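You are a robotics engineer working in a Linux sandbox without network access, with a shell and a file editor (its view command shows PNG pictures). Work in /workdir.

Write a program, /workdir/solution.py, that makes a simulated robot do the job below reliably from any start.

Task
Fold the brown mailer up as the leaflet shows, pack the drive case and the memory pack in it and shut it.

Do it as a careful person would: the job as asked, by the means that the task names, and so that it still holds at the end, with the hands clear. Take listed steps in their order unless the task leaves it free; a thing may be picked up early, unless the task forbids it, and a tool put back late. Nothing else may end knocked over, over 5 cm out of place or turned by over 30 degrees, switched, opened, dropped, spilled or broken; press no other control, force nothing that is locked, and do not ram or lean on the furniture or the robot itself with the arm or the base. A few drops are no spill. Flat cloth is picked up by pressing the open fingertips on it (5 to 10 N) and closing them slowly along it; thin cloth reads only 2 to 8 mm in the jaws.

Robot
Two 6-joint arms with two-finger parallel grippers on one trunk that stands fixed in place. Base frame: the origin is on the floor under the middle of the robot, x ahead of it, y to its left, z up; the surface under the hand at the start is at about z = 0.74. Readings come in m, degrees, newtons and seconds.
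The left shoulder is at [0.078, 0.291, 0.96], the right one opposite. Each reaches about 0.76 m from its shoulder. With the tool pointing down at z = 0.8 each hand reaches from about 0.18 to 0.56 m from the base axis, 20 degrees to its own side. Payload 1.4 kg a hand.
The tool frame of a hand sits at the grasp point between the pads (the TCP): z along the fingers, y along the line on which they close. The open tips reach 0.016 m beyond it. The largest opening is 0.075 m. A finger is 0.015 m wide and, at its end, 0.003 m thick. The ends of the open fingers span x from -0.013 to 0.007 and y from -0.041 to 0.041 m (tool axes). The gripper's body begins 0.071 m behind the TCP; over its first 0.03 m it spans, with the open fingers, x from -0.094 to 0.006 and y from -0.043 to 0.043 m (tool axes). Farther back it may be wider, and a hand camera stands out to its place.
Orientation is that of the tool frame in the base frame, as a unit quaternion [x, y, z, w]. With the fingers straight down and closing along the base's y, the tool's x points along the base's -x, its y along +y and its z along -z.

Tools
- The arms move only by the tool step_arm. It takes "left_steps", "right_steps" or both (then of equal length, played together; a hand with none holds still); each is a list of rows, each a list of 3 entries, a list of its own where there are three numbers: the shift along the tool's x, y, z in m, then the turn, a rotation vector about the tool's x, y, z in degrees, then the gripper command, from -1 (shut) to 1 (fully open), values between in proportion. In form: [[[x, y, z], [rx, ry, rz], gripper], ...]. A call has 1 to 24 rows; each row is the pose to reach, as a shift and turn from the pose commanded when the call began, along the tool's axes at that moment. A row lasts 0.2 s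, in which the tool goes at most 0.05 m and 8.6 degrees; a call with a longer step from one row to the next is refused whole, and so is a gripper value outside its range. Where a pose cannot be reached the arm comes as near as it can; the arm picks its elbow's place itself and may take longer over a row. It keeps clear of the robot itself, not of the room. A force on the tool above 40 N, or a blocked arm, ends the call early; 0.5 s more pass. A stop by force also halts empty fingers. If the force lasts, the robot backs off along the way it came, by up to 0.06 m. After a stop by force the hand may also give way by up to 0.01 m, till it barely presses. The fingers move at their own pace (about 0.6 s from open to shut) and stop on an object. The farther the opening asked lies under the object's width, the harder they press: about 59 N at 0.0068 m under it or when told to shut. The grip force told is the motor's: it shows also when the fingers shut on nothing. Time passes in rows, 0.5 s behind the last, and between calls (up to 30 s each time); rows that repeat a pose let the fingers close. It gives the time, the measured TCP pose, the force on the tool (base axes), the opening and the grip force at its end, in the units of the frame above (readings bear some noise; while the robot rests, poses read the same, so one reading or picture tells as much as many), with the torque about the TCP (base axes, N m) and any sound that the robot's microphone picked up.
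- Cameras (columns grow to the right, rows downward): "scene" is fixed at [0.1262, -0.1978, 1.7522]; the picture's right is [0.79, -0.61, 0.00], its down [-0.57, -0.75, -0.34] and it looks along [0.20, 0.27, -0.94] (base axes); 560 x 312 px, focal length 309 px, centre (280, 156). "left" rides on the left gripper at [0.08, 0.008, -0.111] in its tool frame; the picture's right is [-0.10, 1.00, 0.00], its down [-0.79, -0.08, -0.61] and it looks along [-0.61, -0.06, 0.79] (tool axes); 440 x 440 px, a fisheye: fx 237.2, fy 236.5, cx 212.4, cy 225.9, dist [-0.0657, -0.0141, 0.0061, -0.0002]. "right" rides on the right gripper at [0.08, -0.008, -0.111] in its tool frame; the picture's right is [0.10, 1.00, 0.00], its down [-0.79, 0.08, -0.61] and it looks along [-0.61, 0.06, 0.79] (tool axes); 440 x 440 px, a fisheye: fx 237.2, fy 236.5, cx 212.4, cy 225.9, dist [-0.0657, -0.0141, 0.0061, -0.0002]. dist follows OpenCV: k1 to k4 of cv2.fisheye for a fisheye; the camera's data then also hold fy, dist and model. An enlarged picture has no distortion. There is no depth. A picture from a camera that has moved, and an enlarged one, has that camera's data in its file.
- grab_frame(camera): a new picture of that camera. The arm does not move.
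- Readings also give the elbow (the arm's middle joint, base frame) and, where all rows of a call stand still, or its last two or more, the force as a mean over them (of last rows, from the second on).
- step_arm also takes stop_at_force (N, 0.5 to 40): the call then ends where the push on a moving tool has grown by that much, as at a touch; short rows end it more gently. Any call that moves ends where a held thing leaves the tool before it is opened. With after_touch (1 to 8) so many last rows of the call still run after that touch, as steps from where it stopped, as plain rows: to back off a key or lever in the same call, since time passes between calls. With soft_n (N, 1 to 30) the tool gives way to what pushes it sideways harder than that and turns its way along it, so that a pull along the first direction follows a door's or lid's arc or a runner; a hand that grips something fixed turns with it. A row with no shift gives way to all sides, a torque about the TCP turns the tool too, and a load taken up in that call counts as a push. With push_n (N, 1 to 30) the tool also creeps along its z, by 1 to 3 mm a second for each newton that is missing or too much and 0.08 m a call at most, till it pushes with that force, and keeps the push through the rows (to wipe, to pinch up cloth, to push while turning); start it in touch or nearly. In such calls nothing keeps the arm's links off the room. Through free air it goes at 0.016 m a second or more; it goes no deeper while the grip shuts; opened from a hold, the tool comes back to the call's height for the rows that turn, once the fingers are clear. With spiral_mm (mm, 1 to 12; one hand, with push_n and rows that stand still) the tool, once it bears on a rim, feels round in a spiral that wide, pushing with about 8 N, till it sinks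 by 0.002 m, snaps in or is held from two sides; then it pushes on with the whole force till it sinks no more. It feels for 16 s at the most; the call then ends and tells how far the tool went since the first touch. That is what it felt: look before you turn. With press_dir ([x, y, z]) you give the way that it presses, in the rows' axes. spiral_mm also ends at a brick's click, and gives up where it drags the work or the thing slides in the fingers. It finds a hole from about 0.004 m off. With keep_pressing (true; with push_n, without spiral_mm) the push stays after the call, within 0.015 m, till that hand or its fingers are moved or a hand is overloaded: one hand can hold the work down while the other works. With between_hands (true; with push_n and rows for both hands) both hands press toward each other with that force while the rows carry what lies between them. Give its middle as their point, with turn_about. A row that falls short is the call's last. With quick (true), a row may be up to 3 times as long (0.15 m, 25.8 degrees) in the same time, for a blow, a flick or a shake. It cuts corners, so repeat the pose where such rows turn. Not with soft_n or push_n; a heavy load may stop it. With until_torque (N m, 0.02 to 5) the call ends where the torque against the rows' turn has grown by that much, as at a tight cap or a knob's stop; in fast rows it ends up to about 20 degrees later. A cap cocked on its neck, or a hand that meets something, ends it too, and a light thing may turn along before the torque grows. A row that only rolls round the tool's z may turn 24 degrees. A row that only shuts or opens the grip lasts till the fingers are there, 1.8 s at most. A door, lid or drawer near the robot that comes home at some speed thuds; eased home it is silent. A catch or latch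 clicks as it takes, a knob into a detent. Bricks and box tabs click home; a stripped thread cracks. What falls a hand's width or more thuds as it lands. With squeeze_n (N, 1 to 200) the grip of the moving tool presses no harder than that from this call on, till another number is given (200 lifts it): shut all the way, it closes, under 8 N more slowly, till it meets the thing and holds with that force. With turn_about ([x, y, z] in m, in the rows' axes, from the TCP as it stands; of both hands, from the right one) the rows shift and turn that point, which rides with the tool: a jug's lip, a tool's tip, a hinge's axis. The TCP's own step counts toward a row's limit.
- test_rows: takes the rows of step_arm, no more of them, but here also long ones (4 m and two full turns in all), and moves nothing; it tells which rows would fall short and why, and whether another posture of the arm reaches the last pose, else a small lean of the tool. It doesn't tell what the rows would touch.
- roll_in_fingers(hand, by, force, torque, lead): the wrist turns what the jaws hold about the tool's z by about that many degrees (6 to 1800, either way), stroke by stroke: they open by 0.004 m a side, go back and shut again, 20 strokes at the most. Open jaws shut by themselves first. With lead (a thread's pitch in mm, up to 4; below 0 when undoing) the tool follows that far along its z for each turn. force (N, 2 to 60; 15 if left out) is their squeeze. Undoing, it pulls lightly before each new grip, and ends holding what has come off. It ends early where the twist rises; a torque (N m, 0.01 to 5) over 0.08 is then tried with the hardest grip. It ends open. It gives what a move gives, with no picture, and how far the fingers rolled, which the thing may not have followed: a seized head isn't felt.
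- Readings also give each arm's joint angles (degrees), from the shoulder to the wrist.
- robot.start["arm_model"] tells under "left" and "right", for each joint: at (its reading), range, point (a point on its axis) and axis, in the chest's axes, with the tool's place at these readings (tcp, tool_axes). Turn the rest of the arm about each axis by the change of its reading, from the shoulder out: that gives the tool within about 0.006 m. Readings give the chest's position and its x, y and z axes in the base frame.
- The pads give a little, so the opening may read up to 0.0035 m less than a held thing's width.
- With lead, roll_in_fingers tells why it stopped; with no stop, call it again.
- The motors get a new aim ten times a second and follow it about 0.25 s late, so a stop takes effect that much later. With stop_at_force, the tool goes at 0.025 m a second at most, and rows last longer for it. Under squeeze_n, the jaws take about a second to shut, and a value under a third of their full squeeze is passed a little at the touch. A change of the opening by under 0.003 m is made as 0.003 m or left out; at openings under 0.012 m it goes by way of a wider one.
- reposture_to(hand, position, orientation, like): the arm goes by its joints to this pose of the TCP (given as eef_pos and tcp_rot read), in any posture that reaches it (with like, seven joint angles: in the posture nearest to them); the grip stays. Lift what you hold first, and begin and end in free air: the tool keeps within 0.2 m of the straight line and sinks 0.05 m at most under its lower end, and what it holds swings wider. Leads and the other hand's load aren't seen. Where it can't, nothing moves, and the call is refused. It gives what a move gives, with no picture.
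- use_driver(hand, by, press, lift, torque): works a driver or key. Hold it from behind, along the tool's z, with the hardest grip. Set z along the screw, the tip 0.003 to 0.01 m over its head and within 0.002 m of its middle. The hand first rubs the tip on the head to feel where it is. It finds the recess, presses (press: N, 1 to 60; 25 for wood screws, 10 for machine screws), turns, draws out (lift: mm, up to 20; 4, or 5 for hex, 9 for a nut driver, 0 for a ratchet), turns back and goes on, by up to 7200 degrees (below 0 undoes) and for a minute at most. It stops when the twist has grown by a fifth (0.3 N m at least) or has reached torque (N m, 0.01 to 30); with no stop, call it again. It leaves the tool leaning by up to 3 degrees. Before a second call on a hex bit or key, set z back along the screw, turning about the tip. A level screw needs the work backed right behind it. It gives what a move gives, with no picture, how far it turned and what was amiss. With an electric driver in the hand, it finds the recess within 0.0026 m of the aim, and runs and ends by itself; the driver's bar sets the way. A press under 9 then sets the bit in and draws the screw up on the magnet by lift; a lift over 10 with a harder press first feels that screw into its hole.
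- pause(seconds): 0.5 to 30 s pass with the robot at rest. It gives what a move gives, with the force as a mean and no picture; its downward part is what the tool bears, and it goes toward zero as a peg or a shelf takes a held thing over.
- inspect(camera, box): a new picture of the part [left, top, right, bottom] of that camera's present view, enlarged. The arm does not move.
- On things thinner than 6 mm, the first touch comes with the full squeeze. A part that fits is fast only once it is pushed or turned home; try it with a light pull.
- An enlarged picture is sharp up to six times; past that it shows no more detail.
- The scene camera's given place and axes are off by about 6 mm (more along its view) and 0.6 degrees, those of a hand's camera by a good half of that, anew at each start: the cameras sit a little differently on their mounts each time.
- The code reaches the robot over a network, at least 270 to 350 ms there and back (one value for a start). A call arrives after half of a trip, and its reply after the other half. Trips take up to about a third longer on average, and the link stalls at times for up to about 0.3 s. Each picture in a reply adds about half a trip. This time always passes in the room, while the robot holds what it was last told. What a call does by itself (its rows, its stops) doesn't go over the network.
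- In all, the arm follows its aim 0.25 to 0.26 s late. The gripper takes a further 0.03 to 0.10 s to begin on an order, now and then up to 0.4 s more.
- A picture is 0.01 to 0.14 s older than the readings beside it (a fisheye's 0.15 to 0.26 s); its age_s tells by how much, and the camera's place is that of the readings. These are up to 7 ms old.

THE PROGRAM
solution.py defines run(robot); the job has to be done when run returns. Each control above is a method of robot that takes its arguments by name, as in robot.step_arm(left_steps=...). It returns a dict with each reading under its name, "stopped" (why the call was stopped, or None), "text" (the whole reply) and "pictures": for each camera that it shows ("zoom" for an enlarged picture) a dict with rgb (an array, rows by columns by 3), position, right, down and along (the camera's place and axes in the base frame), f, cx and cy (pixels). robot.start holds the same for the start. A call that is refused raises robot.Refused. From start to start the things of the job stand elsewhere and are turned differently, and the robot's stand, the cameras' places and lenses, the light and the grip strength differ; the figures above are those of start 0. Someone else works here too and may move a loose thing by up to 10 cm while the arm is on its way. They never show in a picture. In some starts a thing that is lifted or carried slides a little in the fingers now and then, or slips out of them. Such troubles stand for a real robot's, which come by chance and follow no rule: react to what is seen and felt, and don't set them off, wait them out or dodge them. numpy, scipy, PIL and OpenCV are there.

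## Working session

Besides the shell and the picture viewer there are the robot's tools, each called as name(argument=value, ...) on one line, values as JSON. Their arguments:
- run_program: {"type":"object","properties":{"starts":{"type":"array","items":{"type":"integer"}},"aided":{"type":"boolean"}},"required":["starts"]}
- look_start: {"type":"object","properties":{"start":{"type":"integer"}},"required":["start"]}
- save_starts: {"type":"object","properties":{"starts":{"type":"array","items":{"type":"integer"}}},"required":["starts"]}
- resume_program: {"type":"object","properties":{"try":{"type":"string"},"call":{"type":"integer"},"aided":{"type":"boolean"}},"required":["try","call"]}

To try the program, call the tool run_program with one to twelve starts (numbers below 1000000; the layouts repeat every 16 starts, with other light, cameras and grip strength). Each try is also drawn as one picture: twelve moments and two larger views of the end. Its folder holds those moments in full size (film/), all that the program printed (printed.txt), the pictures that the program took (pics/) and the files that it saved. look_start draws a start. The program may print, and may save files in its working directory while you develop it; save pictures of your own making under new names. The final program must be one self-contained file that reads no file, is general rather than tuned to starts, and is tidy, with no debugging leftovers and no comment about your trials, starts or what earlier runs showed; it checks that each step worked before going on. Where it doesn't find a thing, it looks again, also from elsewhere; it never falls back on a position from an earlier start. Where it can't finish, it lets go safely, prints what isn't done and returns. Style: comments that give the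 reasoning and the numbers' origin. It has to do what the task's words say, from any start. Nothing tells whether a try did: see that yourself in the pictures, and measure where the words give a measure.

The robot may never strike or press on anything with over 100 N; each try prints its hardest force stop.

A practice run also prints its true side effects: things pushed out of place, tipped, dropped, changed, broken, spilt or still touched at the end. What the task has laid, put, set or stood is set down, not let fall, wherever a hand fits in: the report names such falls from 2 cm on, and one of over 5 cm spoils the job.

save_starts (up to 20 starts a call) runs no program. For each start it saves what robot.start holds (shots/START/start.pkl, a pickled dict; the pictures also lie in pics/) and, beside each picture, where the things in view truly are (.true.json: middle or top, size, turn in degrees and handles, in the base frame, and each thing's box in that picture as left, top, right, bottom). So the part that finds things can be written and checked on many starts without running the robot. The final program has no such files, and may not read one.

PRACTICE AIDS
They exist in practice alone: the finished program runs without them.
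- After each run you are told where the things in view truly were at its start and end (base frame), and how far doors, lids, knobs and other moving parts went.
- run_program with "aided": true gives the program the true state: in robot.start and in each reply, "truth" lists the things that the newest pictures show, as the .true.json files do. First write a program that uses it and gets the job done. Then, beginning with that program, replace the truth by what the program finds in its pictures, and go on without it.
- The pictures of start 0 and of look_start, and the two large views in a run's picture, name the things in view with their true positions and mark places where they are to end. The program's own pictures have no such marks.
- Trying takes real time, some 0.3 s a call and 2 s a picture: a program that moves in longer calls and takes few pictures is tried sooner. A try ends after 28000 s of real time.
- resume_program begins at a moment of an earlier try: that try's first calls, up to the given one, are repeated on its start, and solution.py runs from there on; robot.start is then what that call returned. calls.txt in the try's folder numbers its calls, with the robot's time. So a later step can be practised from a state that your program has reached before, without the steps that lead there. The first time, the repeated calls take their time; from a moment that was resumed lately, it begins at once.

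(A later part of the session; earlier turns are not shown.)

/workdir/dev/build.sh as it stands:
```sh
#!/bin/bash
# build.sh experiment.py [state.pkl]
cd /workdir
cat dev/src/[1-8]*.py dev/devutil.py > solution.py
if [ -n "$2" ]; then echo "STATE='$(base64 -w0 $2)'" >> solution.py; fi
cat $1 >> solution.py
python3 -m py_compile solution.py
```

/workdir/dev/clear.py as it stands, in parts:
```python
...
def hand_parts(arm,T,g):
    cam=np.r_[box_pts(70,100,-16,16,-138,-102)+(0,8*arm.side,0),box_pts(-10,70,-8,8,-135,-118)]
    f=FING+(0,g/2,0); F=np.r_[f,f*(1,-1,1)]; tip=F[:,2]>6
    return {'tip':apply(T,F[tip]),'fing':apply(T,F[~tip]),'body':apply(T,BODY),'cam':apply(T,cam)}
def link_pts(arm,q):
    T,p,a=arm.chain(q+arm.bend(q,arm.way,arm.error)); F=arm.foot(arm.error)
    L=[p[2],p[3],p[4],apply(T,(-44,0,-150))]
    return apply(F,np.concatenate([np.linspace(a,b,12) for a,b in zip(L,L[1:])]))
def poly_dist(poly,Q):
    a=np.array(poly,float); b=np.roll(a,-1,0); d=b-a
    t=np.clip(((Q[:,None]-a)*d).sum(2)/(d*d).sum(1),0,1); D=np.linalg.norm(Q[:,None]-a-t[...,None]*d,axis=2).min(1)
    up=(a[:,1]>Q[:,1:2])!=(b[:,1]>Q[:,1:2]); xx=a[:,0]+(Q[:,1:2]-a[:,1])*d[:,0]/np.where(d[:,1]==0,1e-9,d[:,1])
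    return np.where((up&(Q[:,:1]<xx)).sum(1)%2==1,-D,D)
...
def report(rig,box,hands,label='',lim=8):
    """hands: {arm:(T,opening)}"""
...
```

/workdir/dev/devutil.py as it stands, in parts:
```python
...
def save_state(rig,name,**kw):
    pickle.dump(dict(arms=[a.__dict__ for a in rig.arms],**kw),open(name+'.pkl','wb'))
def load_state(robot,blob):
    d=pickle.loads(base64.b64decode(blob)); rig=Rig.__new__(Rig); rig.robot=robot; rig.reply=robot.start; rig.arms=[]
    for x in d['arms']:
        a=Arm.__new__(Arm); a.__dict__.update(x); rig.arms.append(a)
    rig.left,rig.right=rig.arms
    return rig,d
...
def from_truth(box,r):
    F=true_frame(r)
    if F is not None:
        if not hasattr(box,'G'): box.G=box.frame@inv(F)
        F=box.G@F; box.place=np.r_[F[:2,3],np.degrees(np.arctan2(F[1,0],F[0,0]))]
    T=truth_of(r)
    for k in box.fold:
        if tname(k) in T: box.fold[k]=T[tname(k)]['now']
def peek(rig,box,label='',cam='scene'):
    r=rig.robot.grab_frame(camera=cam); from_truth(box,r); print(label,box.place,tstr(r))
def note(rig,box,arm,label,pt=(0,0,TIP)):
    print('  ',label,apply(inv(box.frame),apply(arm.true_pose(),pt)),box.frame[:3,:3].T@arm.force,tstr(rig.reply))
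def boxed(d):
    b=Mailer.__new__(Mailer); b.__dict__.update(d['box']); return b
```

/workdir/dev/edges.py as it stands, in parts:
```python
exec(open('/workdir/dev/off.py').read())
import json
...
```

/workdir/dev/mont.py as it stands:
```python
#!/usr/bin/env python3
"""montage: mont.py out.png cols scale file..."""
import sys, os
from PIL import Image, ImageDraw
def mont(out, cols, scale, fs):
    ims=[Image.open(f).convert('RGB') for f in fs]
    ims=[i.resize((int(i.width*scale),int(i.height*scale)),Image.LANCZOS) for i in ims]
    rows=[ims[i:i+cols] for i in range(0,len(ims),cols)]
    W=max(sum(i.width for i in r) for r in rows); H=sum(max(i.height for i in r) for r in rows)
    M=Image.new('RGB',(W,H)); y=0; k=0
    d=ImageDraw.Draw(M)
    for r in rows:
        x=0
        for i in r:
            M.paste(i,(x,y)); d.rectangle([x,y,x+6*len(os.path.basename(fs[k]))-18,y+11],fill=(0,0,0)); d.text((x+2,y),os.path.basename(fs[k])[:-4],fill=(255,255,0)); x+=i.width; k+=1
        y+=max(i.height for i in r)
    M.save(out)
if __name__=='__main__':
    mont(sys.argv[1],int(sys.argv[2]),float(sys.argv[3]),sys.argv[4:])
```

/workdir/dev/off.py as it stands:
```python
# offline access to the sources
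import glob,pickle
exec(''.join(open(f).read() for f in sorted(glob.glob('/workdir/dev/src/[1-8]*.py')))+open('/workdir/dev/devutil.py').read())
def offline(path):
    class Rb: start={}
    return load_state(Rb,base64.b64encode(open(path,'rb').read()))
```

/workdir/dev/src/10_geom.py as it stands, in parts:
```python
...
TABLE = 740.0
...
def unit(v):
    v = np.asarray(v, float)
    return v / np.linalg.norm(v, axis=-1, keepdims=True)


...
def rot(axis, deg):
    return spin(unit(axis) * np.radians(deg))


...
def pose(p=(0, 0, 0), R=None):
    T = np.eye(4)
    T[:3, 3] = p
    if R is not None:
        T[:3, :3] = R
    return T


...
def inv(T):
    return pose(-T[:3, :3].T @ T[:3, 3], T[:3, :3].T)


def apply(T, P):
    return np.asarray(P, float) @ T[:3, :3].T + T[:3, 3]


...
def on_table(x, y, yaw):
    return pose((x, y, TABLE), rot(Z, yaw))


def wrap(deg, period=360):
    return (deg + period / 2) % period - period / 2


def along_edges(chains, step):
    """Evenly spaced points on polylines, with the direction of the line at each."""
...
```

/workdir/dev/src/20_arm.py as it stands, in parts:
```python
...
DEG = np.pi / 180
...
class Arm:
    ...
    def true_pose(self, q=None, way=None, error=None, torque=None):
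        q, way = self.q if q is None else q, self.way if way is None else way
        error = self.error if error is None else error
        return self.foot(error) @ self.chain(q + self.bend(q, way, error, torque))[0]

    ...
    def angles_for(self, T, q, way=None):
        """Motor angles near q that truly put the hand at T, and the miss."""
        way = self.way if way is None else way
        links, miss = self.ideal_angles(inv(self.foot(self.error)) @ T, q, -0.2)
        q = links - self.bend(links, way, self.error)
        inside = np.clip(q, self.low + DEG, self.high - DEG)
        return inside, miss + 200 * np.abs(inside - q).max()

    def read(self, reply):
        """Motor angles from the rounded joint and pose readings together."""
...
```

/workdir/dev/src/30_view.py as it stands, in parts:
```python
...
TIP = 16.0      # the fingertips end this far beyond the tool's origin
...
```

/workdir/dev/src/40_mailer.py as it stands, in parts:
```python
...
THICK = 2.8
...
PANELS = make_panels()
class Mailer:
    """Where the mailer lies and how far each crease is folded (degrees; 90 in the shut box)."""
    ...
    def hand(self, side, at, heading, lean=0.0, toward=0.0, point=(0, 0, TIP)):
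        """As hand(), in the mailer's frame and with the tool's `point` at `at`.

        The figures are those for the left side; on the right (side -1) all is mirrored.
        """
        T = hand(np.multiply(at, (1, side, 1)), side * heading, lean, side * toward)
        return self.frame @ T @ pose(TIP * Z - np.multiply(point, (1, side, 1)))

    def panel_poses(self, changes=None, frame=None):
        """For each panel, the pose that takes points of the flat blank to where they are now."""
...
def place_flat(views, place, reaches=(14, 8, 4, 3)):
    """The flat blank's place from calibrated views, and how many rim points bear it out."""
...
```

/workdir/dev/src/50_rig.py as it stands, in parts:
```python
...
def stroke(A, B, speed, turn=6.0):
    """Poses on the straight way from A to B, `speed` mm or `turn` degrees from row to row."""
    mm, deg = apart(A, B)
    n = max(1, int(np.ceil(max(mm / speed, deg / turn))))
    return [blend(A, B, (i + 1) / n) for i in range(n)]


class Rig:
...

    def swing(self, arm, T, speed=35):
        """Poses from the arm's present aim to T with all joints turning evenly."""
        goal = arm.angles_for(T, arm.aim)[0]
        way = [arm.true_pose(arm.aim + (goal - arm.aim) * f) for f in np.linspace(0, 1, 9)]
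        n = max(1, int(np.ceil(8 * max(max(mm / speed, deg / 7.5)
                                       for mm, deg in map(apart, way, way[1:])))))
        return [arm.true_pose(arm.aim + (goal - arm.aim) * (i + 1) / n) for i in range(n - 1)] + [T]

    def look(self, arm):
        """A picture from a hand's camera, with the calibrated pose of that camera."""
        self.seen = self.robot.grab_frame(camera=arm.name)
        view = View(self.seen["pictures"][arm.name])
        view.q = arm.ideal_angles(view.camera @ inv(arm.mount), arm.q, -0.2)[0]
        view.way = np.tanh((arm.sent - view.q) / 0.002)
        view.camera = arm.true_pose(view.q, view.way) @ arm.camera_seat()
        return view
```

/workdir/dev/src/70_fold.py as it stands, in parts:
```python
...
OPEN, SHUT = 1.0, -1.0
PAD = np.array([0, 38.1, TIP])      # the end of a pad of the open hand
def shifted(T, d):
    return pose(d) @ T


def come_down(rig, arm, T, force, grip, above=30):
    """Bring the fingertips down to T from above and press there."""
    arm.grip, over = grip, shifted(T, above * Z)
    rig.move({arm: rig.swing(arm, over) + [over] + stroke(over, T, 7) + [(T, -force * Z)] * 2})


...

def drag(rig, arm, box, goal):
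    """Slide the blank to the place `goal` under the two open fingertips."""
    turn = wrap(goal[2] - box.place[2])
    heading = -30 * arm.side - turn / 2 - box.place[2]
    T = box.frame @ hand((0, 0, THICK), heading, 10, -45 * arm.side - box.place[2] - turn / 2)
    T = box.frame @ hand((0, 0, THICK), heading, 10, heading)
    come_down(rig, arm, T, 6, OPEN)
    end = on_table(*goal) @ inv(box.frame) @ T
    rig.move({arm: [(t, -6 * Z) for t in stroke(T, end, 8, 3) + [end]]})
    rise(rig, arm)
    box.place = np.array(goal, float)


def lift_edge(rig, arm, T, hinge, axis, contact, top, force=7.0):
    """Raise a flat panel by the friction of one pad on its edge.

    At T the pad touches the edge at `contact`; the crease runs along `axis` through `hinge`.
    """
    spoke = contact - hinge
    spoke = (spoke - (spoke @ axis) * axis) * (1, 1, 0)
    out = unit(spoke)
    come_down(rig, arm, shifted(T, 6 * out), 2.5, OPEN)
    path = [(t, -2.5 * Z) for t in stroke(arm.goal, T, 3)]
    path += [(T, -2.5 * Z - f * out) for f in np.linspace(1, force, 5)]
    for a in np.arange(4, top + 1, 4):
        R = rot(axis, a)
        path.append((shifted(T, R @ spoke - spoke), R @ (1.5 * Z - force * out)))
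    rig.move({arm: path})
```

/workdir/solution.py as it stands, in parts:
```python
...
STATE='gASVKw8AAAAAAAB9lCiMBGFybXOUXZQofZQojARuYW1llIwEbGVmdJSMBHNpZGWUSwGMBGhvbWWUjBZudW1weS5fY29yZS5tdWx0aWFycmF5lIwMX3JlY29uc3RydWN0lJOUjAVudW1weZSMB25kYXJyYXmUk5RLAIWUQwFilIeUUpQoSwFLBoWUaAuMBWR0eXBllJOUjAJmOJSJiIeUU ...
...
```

resume_program(try="006_start3", call=27, aided=true)

```text
start 3: the program ran to its end; ended at 120 s after 25 calls; force stops 0; side effects: none; picture: runs/015_start3/film.png
truly, at the start (base frame, m): brown mailer middle [0.383, -0.011, 0.741], turned -83.0 degrees; drive case middle [0.408, 0.301, 0.748], turned -161.0 degrees; brown mailer inside top [0.387, -0.011, 0.743], turned -83.0 degrees; memory pack middle [0.384, -0.375, 0.748], turned -52.0 degrees; brown mailer right inner wall middle [0.408, -0.201, 0.741], turned to 0.0 degrees (shut 90.0, open 0.0); brown mailer right wall top middle [0.404, -0.168, 0.741], turned to 0.0 degrees (shut 90.0, open 0.0); brown mailer right front ear middle [0.316, -0.135, 0.741], turned to -0.0 degrees (shut 90.0, open 0.0); brown mailer right outer wall middle [0.4, -0.134, 0.741], turned to -0.0 degrees (shut 90.0, open 0.0); brown mailer left front ear middle [0.286, 0.091, 0.741], turned to -0.0 degrees (shut 90.0, open 0.0); brown mailer right back ear middle [0.481, -0.113, 0.741], turned to 0.0 degrees (shut 90.0, open 0.0); brown mailer left outer wall middle [0.367, 0.112, 0.741], turned to -0.0 degrees (shut 90.0, open 0.0); brown mailer left wall top middle [0.363, 0.145, 0.741], turned to 0.0 degrees (shut 90.0, open 0.0); brown mailer left inner wall middle [0.358, 0.178, 0.741], turned to 0.0 degrees (shut 90.0, open 0.0); brown mailer front wall middle [0.3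, -0.022, 0.741], turned to 0.0 degrees (shut 90.0, open 0.0); brown mailer back wall middle [0.467, 0.0, 0.741], turned to -0.0 degrees (shut 90.0, open 0.0); brown mailer left back ear middle [0.451, 0.112, 0.741], turned to 0.0 degrees (shut 90.0, open 0.0)
truly, at the end (base frame, m): brown mailer middle [0.379, -0.025, 0.742], turned -81.0 degrees; drive case middle [0.408, 0.301, 0.748], turned -161.0 degrees; brown mailer inside top [0.383, -0.025, 0.743], turned -81.0 degrees; memory pack middle [0.384, -0.375, 0.748], turned -52.0 degrees; brown mailer right outer wall middle [0.399, -0.148, 0.742], turned to 0.0 degrees (shut 90.0, open 0.0); brown mailer right front ear middle [0.315, -0.151, 0.742], turned to 0.0 degrees (shut 90.0, open 0.0); brown mailer right wall top middle [0.405, -0.181, 0.742], turned to -0.0 degrees (shut 90.0, open 0.0); brown mailer right back ear middle [0.479, -0.124, 0.742], turned to 0.0 degrees (shut 90.0, open 0.0); brown mailer front wall middle [0.296, -0.039, 0.742], turned to 0.0 degrees (shut 90.0, open 0.0); brown mailer back wall middle [0.462, -0.012, 0.742], turned to 0.0 degrees (shut 90.0, open 0.0); brown mailer right inner wall middle [0.41, -0.214, 0.742], turned to -0.0 degrees (shut 90.0, open 0.0); brown mailer right lid wing middle [0.561, -0.101, 0.742], turned to 0.0 degrees (shut 90.0, open 0.0); brown mailer lid middle [0.544, 0.002, 0.742], turned to -0.0 degrees (shut 90.0, open 0.0); brown mailer left outer wall middle [0.359, 0.097, 0.742], turned to 0.0 degrees (shut 90.0, open 0.0); brown mailer left front ear middle [0.278, 0.073, 0.742], turned to 0.0 degrees (shut 90.0, open 0.0); brown mailer left back ear middle [0.442, 0.1, 0.742], turned to 0.0 degrees (shut 90.0, open 0.0)
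truly, parts that move: brown mailer right inner wall turns from 90 (shut) to 0 (open) degrees: 0 at the start, 0 to 0 on the way, -0 at the end; brown mailer right wall top turns from 90 (shut) to 0 (open) degrees: 0 at the start, 0 to 0 on the way, -0 at the end; brown mailer right front ear turns from 90 (shut) to 0 (open) degrees: -0 at the start, -0 to -0 on the way, 0 at the end; brown mailer right outer wall turns from 90 (shut) to 0 (open) degrees: -0 at the start, -0 to 0.2 on the way, 0 at the end; brown mailer left front ear turns from 90 (shut) to 0 (open) degrees: -0 at the start, -0 to -0 on the way, 0 at the end; brown mailer right back ear turns from 90 (shut) to 0 (open) degrees: 0 at the start, 0 to 0 on the way, 0 at the end; brown mailer left outer wall turns from 90 (shut) to 0 (open) degrees: -0 at the start, -0 to 0.1 on the way, 0 at the end; brown mailer left wall top turns from 90 (shut) to 0 (open) degrees: 0 at the start, 0 to 0 on the way, -0 at the end
start [373.3  -9.8   7.7] [383 -11 741 y7 t0] 
   down (1, 0, 0, 6) [ -1.1 -39.6   0.8] [-0.2  0.3  6.6] [383 -11 741 y7 t0] 
   moved [0.1 2.8 1.7] [-2.  -3.2  4.1] [380 19 741 y6 t0] 
   down (1, 0, 0, 18) [ -0.2 -41.1  -1.1] [ 2.9  1.7 20.2] [380 20 741 y6 t0] 
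   moved [  4.5 -67.4   1.1] [ 0.1  6.6 15.5] [386 -1 741 y7 t0] 
   down (1, 10, 30, 10) [ -2.1 -40.1   1.3] [ 1.8  0.7 11.7] [387 -6 741 y7 t0] 
   moved [ -4.9 -16.    2.7] [-0.4 -5.8 13.5] [382 14 741 y6 t0] 
   down (1, 25, 30, 10) [ -4.6 -43.2   2.5] [-1.3 -0.1 14.9] [382 22 741 y5 t0] 
   moved [ -7.4 -83.2   3.8] [2.2 4.4 5.7] [382 -10 742 y7 t0] 
   down (1, -10, 30, 10) [  2.2 -39.3   0.7] [ 2.6  0.8 12.3] [383 -15 741 y8 t0] 
   moved [ 2.  -0.7  1.8] [-2.  -5.2  7.8] [377 13 741 y7 t0] 
out of reach right 20 [381.   9. 799.] [43. 83. 13. 87. 89.  6.]
   down (-1, 0, 0, 10) [ -1.7 -39.    0.2] [-2.  -0.6 10.1] [377 14 741 y7 t0] 
   moved [ -1.7 -79.8   0.5] [2.4 4.4 7. ] [379 -19 741 y9 t0] 
   down (-1, 30, 120, 10) [  1.1 -41.9   0.1] [-1.1  0.4  7.5] [379 -21 741 y9 t0] 
   moved [ 3.5 -5.7  0.2] [-2.  -4.8 10.8] [377 10 741 y8 t0] 
   down (-0.7, 25, 120, 10) [ -1.  -42.2   2.3] [-1.4 -0.   9.6] [377 13 741 y8 t0] 
   moved [ -1.  -83.4   2.7] [1.3 4.5 7.8] [379 -22 741 y9 t0]
```

```bash
cd /workdir; python3 - <<'E'
s=open('dev/src/70_fold.py').read()
a=s.index('def drag('); b=s.index('def lift_edge')
s=s[:a]+'''def drag(rig, box, goal, spots):
    """Slide the blank to the place `goal` under a fingertip of each hand, set on `spots`."""
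    move = np.r_[goal[:2] - box.place[:2], wrap(goal[2] - box.place[2])]
    n = int(max(np.linalg.norm(move[:2]) / 8, abs(move[2]) / 2.5)) + 1
    overs, paths = {}, {}
    for arm, spot in spots.items():
        tips = [apply(on_table(*(box.place + move * i / n)), np.r_[spot, THICK]) for i in range(n + 1)]
        poses = [hand(tip, -20 * arm.side, 20, -45 * arm.side) for tip in tips]
        over, arm.grip = shifted(poses[0], 30 * Z), SHUT
        overs[arm] = rig.swing(arm, over)
        paths[arm] = stroke(over, poses[0], 7) + [(poses[0], -6 * Z)] * 2
        paths[arm] += [(T, 3 * unit(b - a + 1e-9) - 6 * Z) for T, a, b in zip(poses[1:], tips, tips[1:])]
        paths[arm] += [paths[arm][-1], (poses[-1], -3 * Z), poses[-1]] + stroke(poses[-1], shifted(poses[-1], 40 * Z), 20)
    rig.move(overs)
    rig.move(paths)
    box.place = np.array(goal, float)


'''+s[b:]
open('dev/src/70_fold.py','w').write(s)
E
cat > dev/e9.py <<'E'
def run(robot):
    rig,d=load_state(robot,STATE); L,R=rig.arms; box=Mailer(d['place'])
    peek(rig,box,'start')
    drag(rig,box,np.array((375,-10,-20.)),{L:(0,185),R:(0,-185)}); peek(rig,box,'dragged')
    save_state(rig,'s0',box=box.__dict__)
    come_down(rig,L,box.hand(1,(-40,-15,THICK),72,54,-18),20,SHUT); note(rig,box,L,'hold')
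    M=box.frame
    T=box.hand(-1,(112.3,103,0),-90,5,180,PAD)
    lift_edge(rig,R,T,apply(M,(54,0,0)),-M[:3,1],apply(T,PAD*(1,-1,1)),60,6); note(rig,box,R,'lifted',PAD*(1,-1,1))
    peek(rig,box,'up','right')
    rig.move({R:stroke(R.goal,shifted(R.goal,M[:3,:3]@(15,-50,0)),10)}); peek(rig,box,'off')
    save_state(rig,'s',box=box.__dict__)
E
dev/build.sh dev/e9.py runs/006_start3/cal.pkl
```

```text
(no output)
```

resume_program(try="006_start3", call=27, aided=true)

```text
start 3: the program ran to its end; ended at 85 s after 11 calls; force stops 0; side effects: none; picture: runs/016_start3/film.png
truly, at the start (base frame, m): brown mailer middle [0.383, -0.011, 0.741], turned -83.0 degrees; drive case middle [0.408, 0.301, 0.748], turned -161.0 degrees; brown mailer inside top [0.387, -0.011, 0.743], turned -83.0 degrees; memory pack middle [0.384, -0.375, 0.748], turned -52.0 degrees; brown mailer right inner wall middle [0.408, -0.201, 0.741], turned to 0.0 degrees (shut 90.0, open 0.0); brown mailer right wall top middle [0.404, -0.168, 0.741], turned to 0.0 degrees (shut 90.0, open 0.0); brown mailer right front ear middle [0.316, -0.135, 0.741], turned to -0.0 degrees (shut 90.0, open 0.0); brown mailer right outer wall middle [0.4, -0.134, 0.741], turned to -0.0 degrees (shut 90.0, open 0.0); brown mailer left front ear middle [0.286, 0.091, 0.741], turned to -0.0 degrees (shut 90.0, open 0.0); brown mailer right back ear middle [0.481, -0.113, 0.741], turned to 0.0 degrees (shut 90.0, open 0.0); brown mailer left outer wall middle [0.367, 0.112, 0.741], turned to -0.0 degrees (shut 90.0, open 0.0); brown mailer left wall top middle [0.363, 0.145, 0.741], turned to 0.0 degrees (shut 90.0, open 0.0); brown mailer left inner wall middle [0.358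, 0.178, 0.741], turned to 0.0 degrees (shut 90.0, open 0.0); brown mailer front wall middle [0.3, -0.022, 0.741], turned to 0.0 degrees (shut 90.0, open 0.0); brown mailer back wall middle [0.467, 0.0, 0.741], turned to -0.0 degrees (shut 90.0, open 0.0); brown mailer left back ear middle [0.451, 0.112, 0.741], turned to 0.0 degrees (shut 90.0, open 0.0)
truly, at the end (base frame, m): brown mailer middle [0.373, -0.051, 0.742], turned -102.0 degrees; drive case middle [0.408, 0.301, 0.748], turned -161.0 degrees; brown mailer inside top [0.377, -0.052, 0.743], turned -102.0 degrees; memory pack middle [0.384, -0.375, 0.748], turned -52.0 degrees; brown mailer front wall middle [0.29, -0.033, 0.742], turned to 0.0 degrees (shut 90.0, open 0.0); brown mailer right back ear middle [0.43, -0.18, 0.742], turned to 0.0 degrees (shut 90.0, open 0.0); brown mailer right outer wall middle [0.347, -0.172, 0.742], turned to 0.0 degrees (shut 90.0, open 0.0); brown mailer left front ear middle [0.316, 0.078, 0.742], turned to 0.0 degrees (shut 90.0, open 0.0); brown mailer right wall top middle [0.339, -0.205, 0.742], turned to -0.0 degrees (shut 90.0, open 0.0); brown mailer left outer wall middle [0.399, 0.07, 0.742], turned to 0.0 degrees (shut 90.0, open 0.0); brown mailer right inner wall middle [0.332, -0.238, 0.742], turned to 0.0 degrees (shut 90.0, open 0.0); brown mailer right lid wing middle [0.515, -0.189, 0.742], turned to 0.0 degrees (shut 90.0, open 0.0); brown mailer back wall middle [0.456, -0.069, 0.742], turned to -0.0 degrees (shut 90.0, open 0.0); brown mailer left wall top middle [0.406, 0.103, 0.742], turned to 0.1 degrees (shut 90.0, open 0.0); brown mailer right front ear middle [0.267, -0.145, 0.742], turned to 0.0 degrees (shut 90.0, open 0.0); brown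 mailer left back ear middle [0.478, 0.042, 0.742], turned to 0.0 degrees (shut 90.0, open 0.0)
truly, parts that move: brown mailer right inner wall turns from 90 (shut) to 0 (open) degrees: 0 at the start, 0 to 0 on the way, 0 at the end; brown mailer right wall top turns from 90 (shut) to 0 (open) degrees: 0 at the start, 0 to 0 on the way, -0 at the end; brown mailer right front ear turns from 90 (shut) to 0 (open) degrees: -0 at the start, -0 to -0 on the way, 0 at the end; brown mailer right outer wall turns from 90 (shut) to 0 (open) degrees: -0 at the start, -0 to -0 on the way, 0 at the end; brown mailer left front ear turns from 90 (shut) to 0 (open) degrees: -0 at the start, -0 to -0 on the way, 0 at the end; brown mailer right back ear turns from 90 (shut) to 0 (open) degrees: 0 at the start, 0 to 0 on the way, 0 at the end; brown mailer left outer wall turns from 90 (shut) to 0 (open) degrees: -0 at the start, -0 to -0 on the way, 0 at the end; brown mailer left wall top turns from 90 (shut) to 0 (open) degrees: 0 at the start, 0 to 0.1 on the way, 0.1 at the end
start [373.3  -9.8   7.7] [383 -11 741 y7 t0] 
dragged [375.1 -12.4 -13.6] [385 -14 742 y-14 t0] 
   hold [-41.2 -14.2   4.3] [-0.5  0.2  1.7] [384 -53 742 y-10 t0] 
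   lifted [  49.1 -113.9   32.6] [ 2.3  1.4 -0.8] [373 -51 742 y-12 t0] 
up [363.1 -49.7 -12.1] [373 -51 742 y-12 t0] 
off [363.1 -49.7 -12.1] [373 -51 742 y-12 t0]
```

```bash
cd /workdir; tail -12 runs/016_start3/calls.txt | tr '\n' ';'; ls runs/016_start3/film; python3 dev/mont.py pics/m.png 3 1 $(ls runs/016_start3/film/* | tail -3) $(ls runs/016_start3/pics/*.png | tail -3)
```

```text
27 55.4 s step_arm;28 55.7 s grab_frame;29 59.0 s step_arm;30 64.7 s step_arm;31 65.1 s grab_frame;32 70.3 s step_arm;33 71.5 s step_arm;34 75.7 s step_arm;35 81.2 s step_arm;36 81.6 s grab_frame;37 83.9 s step_arm;38 84.4 s grab_frame;00_52s.png
01_56s.png
02_56s.png
03_65s.png
04_65s.png
05_70s.png
06_70s.png
07_76s.png
08_81s.png
09_84s.png
10_84s.png
11_85s.png
```

View /workdir/pics/m.png

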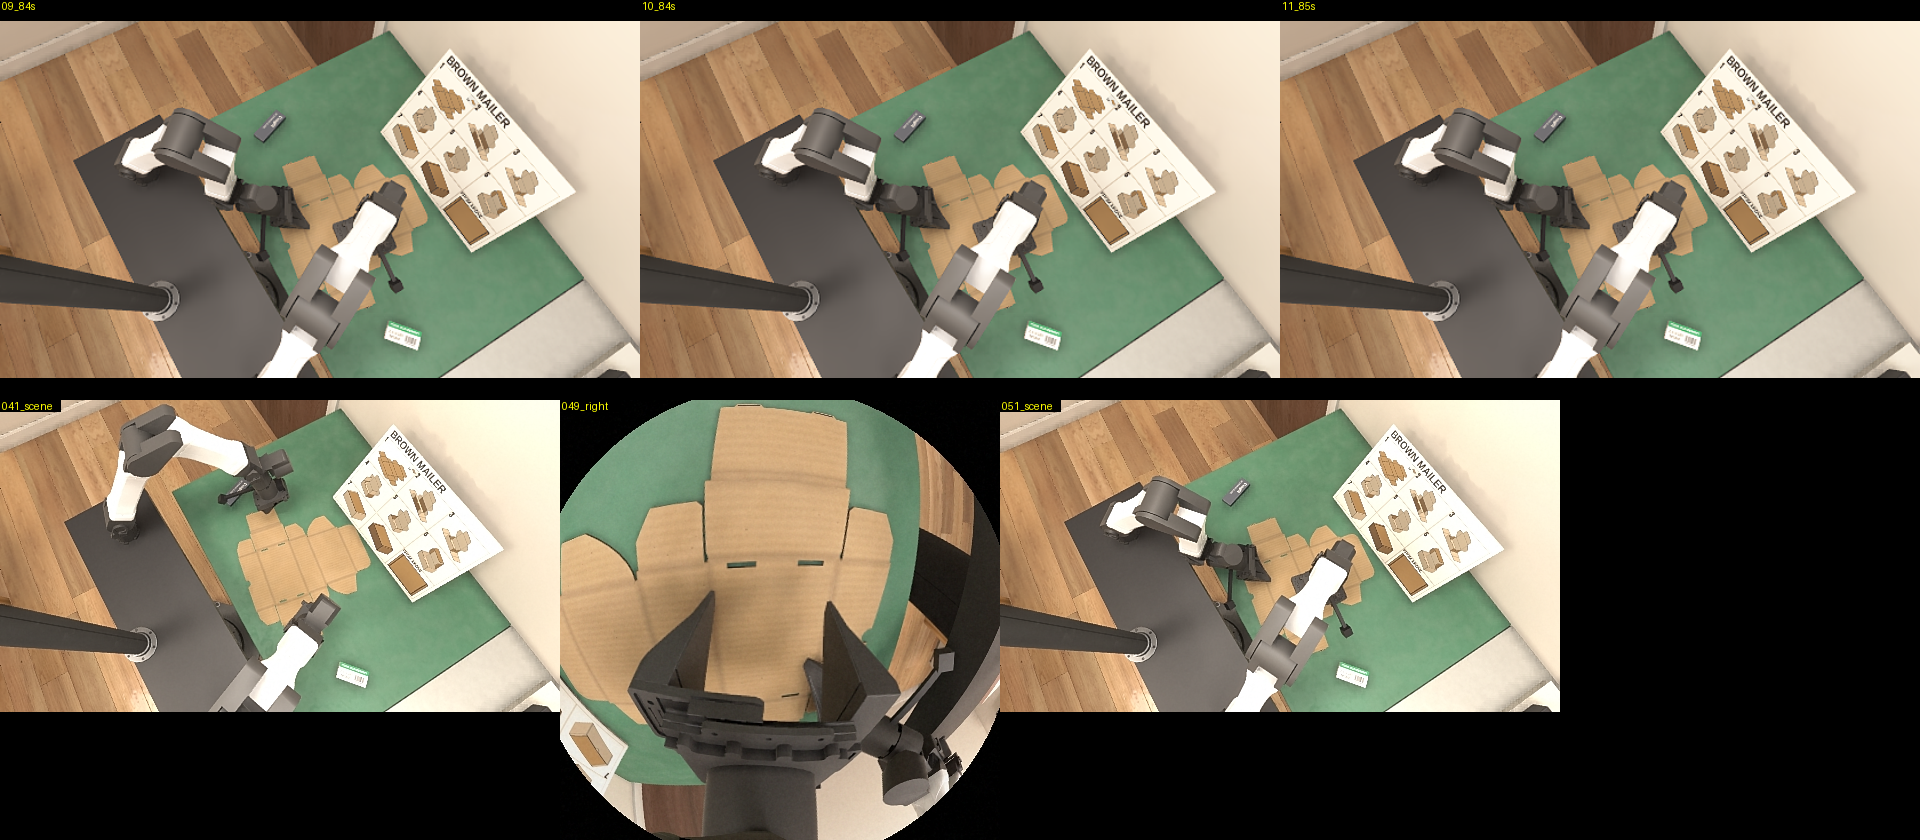

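```bash
cd /workdir; python3 - <<'E'
s=open('dev/src/50_rig.py').read()
a=s.index('    def swing('); b=s.index('    def look(')
s=s[:a]+'''    def swing(self, arm, T, speed=35):
        """Poses from the arm's present goal to T: the tips go straight, the joints turn evenly."""
        goal = arm.angles_for(T, arm.aim)[0]
        ends = [apply(P, TIP * Z) for P in (arm.goal, T)]

        def at(f):
            R = arm.true_pose(arm.aim + (goal - arm.aim) * f)[:3, :3]
            return pose(ends[0] + (ends[1] - ends[0]) * f - TIP * R[:, 2], R)

        way = [at(f) for f in np.linspace(0, 1, 9)]
        n = max(1, int(np.ceil(8 * max(max(mm / speed, deg / 7.5)
                                       for mm, deg in map(apart, way, way[1:])))))
        return [at((i + 1) / n) for i in range(n - 1)] + [T]

'''+s[b:]
open('dev/src/50_rig.py','w').write(s)
s=open('dev/src/70_fold.py').read()
s=s.replace("+ [(T, -force * Z)] * 2})","\n              + [(T, -f * force * Z) for f in (0.4, 0.8, 1)]})")
open('dev/src/70_fold.py','w').write(s)
E
cat > dev/p1.py <<'E'
exec(open('/workdir/dev/off.py').read()); exec(open('/workdir/dev/clear.py').read())
rig,d=offline('/workdir/runs/006_start3/cal.pkl'); L,R=rig.arms
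for pl in ((335,0,-15),(430,0,-15)):
    box=Mailer(pl); print(pl)
    TH=box.hand(1,(-25,0,THICK),-10,30,-65)
    for th in (0,55):
        box.fold['back']=th; c,s=np.cos(th*DEG),np.sin(th*DEG)
        report(rig,box,{L:(TH,0),R:(box.hand(-1,(54+58.5*c,102,58.5*s),-90,5,180,PAD),76)},f'R{th}',5)
    for th,r,v,tow,lean in ((32,48,76,-95,56),(60,48,76,-100,58),(90,50,74,-105,58),(100,50,74,-105,58),(120,50,72,-105,55),(145,50,70,-100,45)):
        box.fold['back']=th; c,s=np.cos(th*DEG),np.sin(th*DEG)
        if th>100: TH=box.hand(1,(10,178,THICK),0,10,0)
        report(rig,box,{L:(TH,0 if th<=100 else 76),R:(box.hand(-1,(54+r*c+6*s,v,r*s-6*c+1.4),tow+90,lean,tow),0)},str(th),5)
E
python3 dev/p1.py | sed 's/tip(floor:0) fing(floor:.)//'
```

```text
(335, 0, -15)
R0 | L q=[39, 33, 122, -1, 70, 19] tip(floor:0) | R q=[32, 46, 92, 44, 87, -42] tip(beR:0) | hands 3 links 44
R55 | L q=[39, 33, 122, -1, 70, 19] tip(floor:0) | R q=[35, 37, 95, 49, 86, -40] tip(back:2,beR:0,wingR:0) fing(lid:1,wingR:0) | hands 1 links 34
32 | L q=[39, 33, 122, -1, 70, 19] tip(floor:0) | R q=[7, 45, 116, -6, 38, 29] tip(back:0) fing(back:0,lid:2,beR:0,wingR:0) body(wingR:4) | hands 113 links 180
60 | L q=[39, 33, 122, -1, 70, 19] tip(floor:0) | R q=[7, 43, 115, 2, 34, 23] tip(back:0) fing(back:0,lid:4,beR:0,wingR:0) body(wingR:0) | hands 97 links 172
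90 | L q=[39, 33, 122, -1, 70, 19] tip(floor:0) fing(lid:0) body(lid:0,wingL:1) | R q=[9, 40, 116, 8, 33, 18] tip(back:0) fing(back:0,lid:2,beR:2,wingR:2) | hands 84 links 155
100 | L q=[39, 33, 122, -1, 70, 19] tip(floor:0) fing(lid:0) body(lid:0,wingL:0) | R q=[10, 39, 118, 6, 33, 19] tip(back:0) fing(back:1,lid:2,beR:3,wingR:4) | hands 82 links 152
120 | L q=[21, 35, 112, 21, 91, 7] tip(outerL:0,innerL:0) fing(beL:0,wingL:0) body(wingL:0) | R q=[12, 36, 122, 3, 37, 21] tip(back:0) fing(back:3) | hands 183 links 239
145 | L q=[21, 35, 112, 21, 91, 7] tip(outerL:0,innerL:0) fing(beL:0) | R q=[17, 31, 129, -3, 49, 31] tip(back:0) | hands 183 links 230
(430, 0, -15)
R0 | L q=[31, 45, 97, 14, 67, 11] tip(floor:0) | R q=[26, 65, 55, 62, 87, -48] tip(beR:0) | hands 3 links 44
R55 | L q=[31, 45, 97, 14, 67, 11] tip(floor:0) | R q=[28, 55, 62, 65, 87, -46] tip(back:2,beR:0,wingR:0) fing(lid:1,wingR:0) | hands 1 links 39
32 | L q=[31, 45, 97, 14, 67, 11] tip(floor:0) | R q=[5, 59, 85, 13, 37, 27] tip(back:0) fing(back:0,lid:2,beR:0,wingR:0) body(wingR:4) | hands 113 links 182
60 | L q=[31, 45, 97, 14, 67, 11] tip(floor:0) | R q=[6, 57, 83, 21, 34, 20] tip(back:0) fing(back:0,lid:4,beR:0,wingR:0) body(wingR:0) | hands 97 links 172
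90 | L q=[31, 45, 97, 14, 67, 11] tip(floor:0) fing(lid:0) body(lid:0,wingL:1) | R q=[7, 55, 83, 28, 33, 14] tip(back:0) fing(back:0,lid:2,beR:2,wingR:2) | hands 84 links 155
100 | L q=[31, 45, 97, 14, 67, 11] tip(floor:0) fing(lid:0) body(lid:0,wingL:0) | R q=[7, 54, 87, 25, 33, 15] tip(back:0) fing(back:1,lid:2,beR:3,wingR:4) | hands 82 links 152
120 | L q=[17, 50, 82, 35, 90, 3] tip(outerL:0,innerL:0) fing(beL:0,wingL:0) body(wingL:0) | R q=[9, 51, 92, 22, 36, 17] tip(back:0) fing(back:3) | hands 183 links 239
145 | L q=[17, 50, 82, 35, 90, 3] tip(outerL:0,innerL:0) fing(beL:0) | R q=[13, 45, 102, 15, 48, 26] tip(back:0) | hands 183 links 233
```

```bash
cd /workdir; cat >> dev/clear.py <<'E'
def _grid(poly,st=5):
    a=np.array(poly,float); lo,hi=a.min(0),a.max(0)
    G=np.stack(np.meshgrid(np.arange(lo[0],hi[0],st),np.arange(lo[1],hi[1],st)),-1).reshape(-1,2)
    G=np.r_[G[poly_dist(poly,G)<0],along_edges([poly+poly[:1]],st)[0]]
    return np.c_[G,np.full(len(G),1.4)]
GRID={k:_grid(p[3]) for k,p in PANELS.items()}
def cloud(folds,skip=()):
    """raised parts of the mailer, in its own frame (with table at TABLE)"""
    b=Mailer((0,0,0)); out=[np.array([[0,0,-1e3]])]
    for f in folds:
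        for k,T in b.panel_poses(f).items():
            if k not in skip: P=apply(T,GRID[k]); out.append(P[P[:,2]>TABLE+5])
    return np.concatenate(out)
def hand_cloud(arm,T,g): return np.concatenate(list(hand_parts(arm,T,g).values()))
def margins(arm,T0,places):
    worst=1e9; base=1e9
    for pl in places:
        T=on_table(*pl)@inv(on_table(0,0,0))@T0; q,m=arm.angles_for(T,arm.home)
        if m>1: return -m,0
        worst=min(worst,np.degrees(np.minimum(q-arm.low,arm.high-q)).min(),np.degrees(q[2])-20)
        A=np.r_[apply(T,[(100,0,-120),(-94,0,-90),(0,45,-90),(0,-45,-90)])]; K=link_pts(arm,q)
        dd=lambda A:np.hypot(np.maximum(A[:,0]-135,0),np.maximum(np.abs(A[:,2]-895)-25,0)).min()
        base=min(base,dd(A)-15,dd(K[12:])-38)
    return worst,base
def search(arm,make,ranges,obst,others=None,g=0,places=((335,0,-15),(430,0,-15)),n=400,cost=lambda x:0,seed=0):
    """make(box,x)->T or list of T; maximise clearance"""
    rng=np.random.default_rng(seed); lo,hi=np.array(ranges,float).T; b=Mailer((0,0,0)); to=cKDTree(obst); th=cKDTree(others) if others is not None else None
    def ev(x,bar):
        Ts=make(b,x); Ts=Ts if isinstance(Ts,list) else [Ts]; c=h=t=99
        for T in Ts:
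            p=hand_parts(arm,T,g); F=p['fing']; Ft=apply(inv(T),F)[:,2]; A=np.r_[p['body'],p['cam']]
            c=min(c,to.query(A,distance_upper_bound=60)[0].min(),(to.query(F,distance_upper_bound=60)[0]*np.maximum(1,40/(16-Ft))).min())
            t=min(t,A[:,2].min()-TABLE-3,((F[:,2]-TABLE)*np.maximum(1,60/(16-Ft))).min())
            if th is not None: h=min(h,th.query(np.r_[A,F],distance_upper_bound=99)[0].min())
        sc=lambda j,bs:min(c/15,t/12,h/40,j/15,bs/30,1.3)+0.02*min(c/15,2)+0.02*min(h/40,2)-cost(x)
        if sc(99,99)<bar: return -9,None
        j,bs=np.min([margins(arm,T,places) for T in Ts],0)
        return sc(j,bs),dict(card=c,table=t,hand=h,joint=j,base=bs)
    best=(-9,None,lo)
    for i in range(n):
        x=rng.uniform(lo,hi) if i<n//2 else np.clip(best[2]+rng.normal(size=len(lo))*(hi-lo)*rng.choice([.02,.06]),lo,hi)
        s,info=ev(x,best[0])
        if s>best[0]: best=(s,info,x)
    print(round(best[0],2),best[2].round(),{k:round(float(v)) for k,v in best[1].items()}); return best[2]
E
cat > dev/p1.py <<'E'
exec(open('/workdir/dev/off.py').read()); exec(open('/workdir/dev/clear.py').read())
rig,d=offline('/workdir/runs/006_start3/cal.pkl'); L,R=rig.arms
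b=Mailer((0,0,0))
oth=np.concatenate([hand_cloud(R,b.hand(-1,(54+58.5*np.cos(t*DEG),102,58.5*np.sin(t*DEG)),-90,5,180,PAD),76) for t in (0,30,60)])
for seed in (0,1):
    search(L,lambda b,x:b.hand(1,(x[0],x[1],THICK),*x[2:]),[(-35,20),(-30,40),(-120,90),(0,45),(-150,30)],cloud([{'back':t} for t in (30,60,80,95)]),oth,cost=lambda x:x[3]/150+x[1]/200,seed=seed,n=600)
    search(L,lambda b,x:b.hand(1,(x[0],x[1],THICK),*x[2:]),[(-20,30),(150,185),(-30,30),(0,25),(-90,90)],cloud([{'back':t} for t in (60,80,100,115,130,145)]),None,76,cost=lambda x:x[3]/150+(x[1]-150)/100,seed=seed)
E
time python3 dev/p1.py
```

```text
1.07 [-29.  13.  70.  34. -55.] {'card': 29, 'table': 17, 'hand': 52, 'joint': 25, 'base': 73}
0.1 [ 11. 150.  14.   1.  62.] {'card': 1, 'table': 62, 'hand': 99, 'joint': 35, 'base': 133}
1.06 [-34.  -0.  35.  45. -40.] {'card': 37, 'table': 27, 'hand': 52, 'joint': 26, 'base': 39}
0.1 [  9. 150.   2.   1. -59.] {'card': 1, 'table': 62, 'hand': 99, 'joint': 35, 'base': 135}
real	0m15.364s
user	0m15.199s
sys	0m0.089s
```

```bash
cd /workdir; cat > dev/e9.py <<'E'
def run(robot):
    rig,d=load_state(robot,STATE); L,R=rig.arms; box=boxed(d)
    come_down(rig,L,box.hand(1,(-29,10,THICK),65,34,-55),20,SHUT); note(rig,box,L,'hold')
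    from_truth(box,rig.reply); M=box.frame
    T=box.hand(-1,(112.3,103,0),-90,5,180,PAD)
    lift_edge(rig,R,T,apply(M,(54,0,0)),-M[:3,1],apply(T,PAD*(1,-1,1)),60,6); note(rig,box,R,'lifted',PAD*(1,-1,1))
    peek(rig,box,'up','right')
    rig.move({R:stroke(R.goal,shifted(R.goal,M[:3,:3]@(15,-50,0)),10)}); peek(rig,box,'off')
    save_state(rig,'s',box=box.__dict__)
E
dev/build.sh dev/e9.py runs/016_start3/s0.pkl
```

```text
(no output)
```

resume_program(try="016_start3", call=31, aided=true)

```text
start 3: the program ran to its end; ended at 84 s after 6 calls; force stops 0; side effects: mailer is still touched; picture: runs/017_start3/film.png
truly, at the start (base frame, m): brown mailer middle [0.383, -0.011, 0.741], turned -83.0 degrees; drive case middle [0.408, 0.301, 0.748], turned -161.0 degrees; brown mailer inside top [0.387, -0.011, 0.743], turned -83.0 degrees; memory pack middle [0.384, -0.375, 0.748], turned -52.0 degrees; brown mailer right inner wall middle [0.408, -0.201, 0.741], turned to 0.0 degrees (shut 90.0, open 0.0); brown mailer right wall top middle [0.404, -0.168, 0.741], turned to 0.0 degrees (shut 90.0, open 0.0); brown mailer right front ear middle [0.316, -0.135, 0.741], turned to -0.0 degrees (shut 90.0, open 0.0); brown mailer right outer wall middle [0.4, -0.134, 0.741], turned to -0.0 degrees (shut 90.0, open 0.0); brown mailer left front ear middle [0.286, 0.091, 0.741], turned to -0.0 degrees (shut 90.0, open 0.0); brown mailer right back ear middle [0.481, -0.113, 0.741], turned to 0.0 degrees (shut 90.0, open 0.0); brown mailer left outer wall middle [0.367, 0.112, 0.741], turned to -0.0 degrees (shut 90.0, open 0.0); brown mailer left wall top middle [0.363, 0.145, 0.741], turned to 0.0 degrees (shut 90.0, open 0.0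); brown mailer left inner wall middle [0.358, 0.178, 0.741], turned to 0.0 degrees (shut 90.0, open 0.0); brown mailer front wall middle [0.3, -0.022, 0.741], turned to 0.0 degrees (shut 90.0, open 0.0); brown mailer back wall middle [0.467, 0.0, 0.741], turned to -0.0 degrees (shut 90.0, open 0.0); brown mailer left back ear middle [0.451, 0.112, 0.741], turned to 0.0 degrees (shut 90.0, open 0.0)
truly, at the end (base frame, m): brown mailer middle [0.382, -0.015, 0.741], turned -106.0 degrees; drive case middle [0.408, 0.301, 0.748], turned -161.0 degrees; brown mailer inside top [0.386, -0.016, 0.743], turned -106.0 degrees; memory pack middle [0.384, -0.375, 0.748], turned -52.0 degrees; brown mailer front wall middle [0.301, 0.008, 0.742], turned to 0.1 degrees (shut 90.0, open 0.0); brown mailer right back ear middle [0.431, -0.147, 0.741], turned to 0.0 degrees (shut 90.0, open 0.0); brown mailer right wall top middle [0.339, -0.167, 0.742], turned to -0.0 degrees (shut 90.0, open 0.0); brown mailer right outer wall middle [0.348, -0.134, 0.742], turned to 0.0 degrees (shut 90.0, open 0.0); brown mailer right inner wall middle [0.33, -0.199, 0.742], turned to 0.0 degrees (shut 90.0, open 0.0); brown mailer left front ear middle [0.334, 0.117, 0.742], turned to 0.0 degrees (shut 90.0, open 0.0); brown mailer left outer wall middle [0.417, 0.104, 0.742], turned to 0.1 degrees (shut 90.0, open 0.0); brown mailer back wall middle [0.464, -0.039, 0.741], turned to -0.0 degrees (shut 90.0, open 0.0); brown mailer right lid wing middle [0.515, -0.162, 0.742], turned to 0.0 degrees (shut 90.0, open 0.0); brown mailer left wall top middle [0.426, 0.137, 0.742], turned to -0.0 degrees (shut 90.0, open 0.0); brown mailer right front ear middle [0.271, -0.101, 0.742], turned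 to 0.0 degrees (shut 90.0, open 0.0); brown mailer left back ear middle [0.494, 0.071, 0.742], turned to 0.0 degrees (shut 90.0, open 0.0)
truly, parts that move: brown mailer right inner wall turns from 90 (shut) to 0 (open) degrees: 0 at the start, 0 to 0 on the way, 0 at the end; brown mailer right wall top turns from 90 (shut) to 0 (open) degrees: 0 at the start, 0 to 0 on the way, -0 at the end; brown mailer right front ear turns from 90 (shut) to 0 (open) degrees: -0 at the start, -0 to -0 on the way, 0 at the end; brown mailer right outer wall turns from 90 (shut) to 0 (open) degrees: -0 at the start, -0 to -0 on the way, 0 at the end; brown mailer left front ear turns from 90 (shut) to 0 (open) degrees: -0 at the start, -0 to -0 on the way, 0 at the end; brown mailer right back ear turns from 90 (shut) to 0 (open) degrees: 0 at the start, 0 to 0 on the way, 0 at the end; brown mailer left outer wall turns from 90 (shut) to 0 (open) degrees: -0 at the start, -0 to 0.1 on the way, 0.1 at the end; brown mailer left wall top turns from 90 (shut) to 0 (open) degrees: 0 at the start, 0 to 0 on the way, -0 at the end
   hold [-36.2  12.7  -2.7] [ 0.7 -1.1 19. ] [386 -16 741 y-14 t0] 
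   lifted [  50.1 -114.1   34. ] [ 2.6  1.5 -0.3] [382 -15 741 y-16 t0] 
up [372.4 -13.5 -15.8] [382 -15 741 y-16 t0] 
off [372.4 -13.5 -15.8] [382 -15 741 y-16 t0]
```

```bash
cd /workdir; cat > dev/e9.py <<'E'
def run(robot):
    rig,d=load_state(robot,STATE); L,R=rig.arms; box=boxed(d)
    come_down(rig,L,box.hand(1,(-29,10,THICK),65,34,-55),20,SHUT); note(rig,box,L,'hold')
    from_truth(box,rig.reply); M=box.frame; P=PAD*(1,-1,1); out=M[:3,0]
    T=box.hand(-1,(112.3,103,0),-90,5,180,PAD)
    come_down(rig,R,shifted(T,6*out),2.5,OPEN); note(rig,box,R,'down',P)
    v=rig.look(R); print(place_flat([v],box.place),box.place)
    robot.inspect(camera='right',box=[100,150,220,270])
    rig.move({R:[(t,-2.5*Z) for t in stroke(R.goal,T,3)]}); note(rig,box,R,'at',P)
    for f in (2,4,6):
        rig.move({R:[(T,-2.5*Z-f*out)]*2}); note(rig,box,R,f,P)
        if f==4: robot.inspect(camera='right',box=[100,150,220,270])
    for a in (2,4,6,10):
        Rr=rot(-M[:3,1],a); sp=58*out
        rig.move({R:[(shifted(T,Rr@sp-sp),Rr@(1.5*Z-6*out))]}); note(rig,box,R,a,P)
E
dev/build.sh dev/e9.py runs/016_start3/s0.pkl
```

```text
(no output)
```

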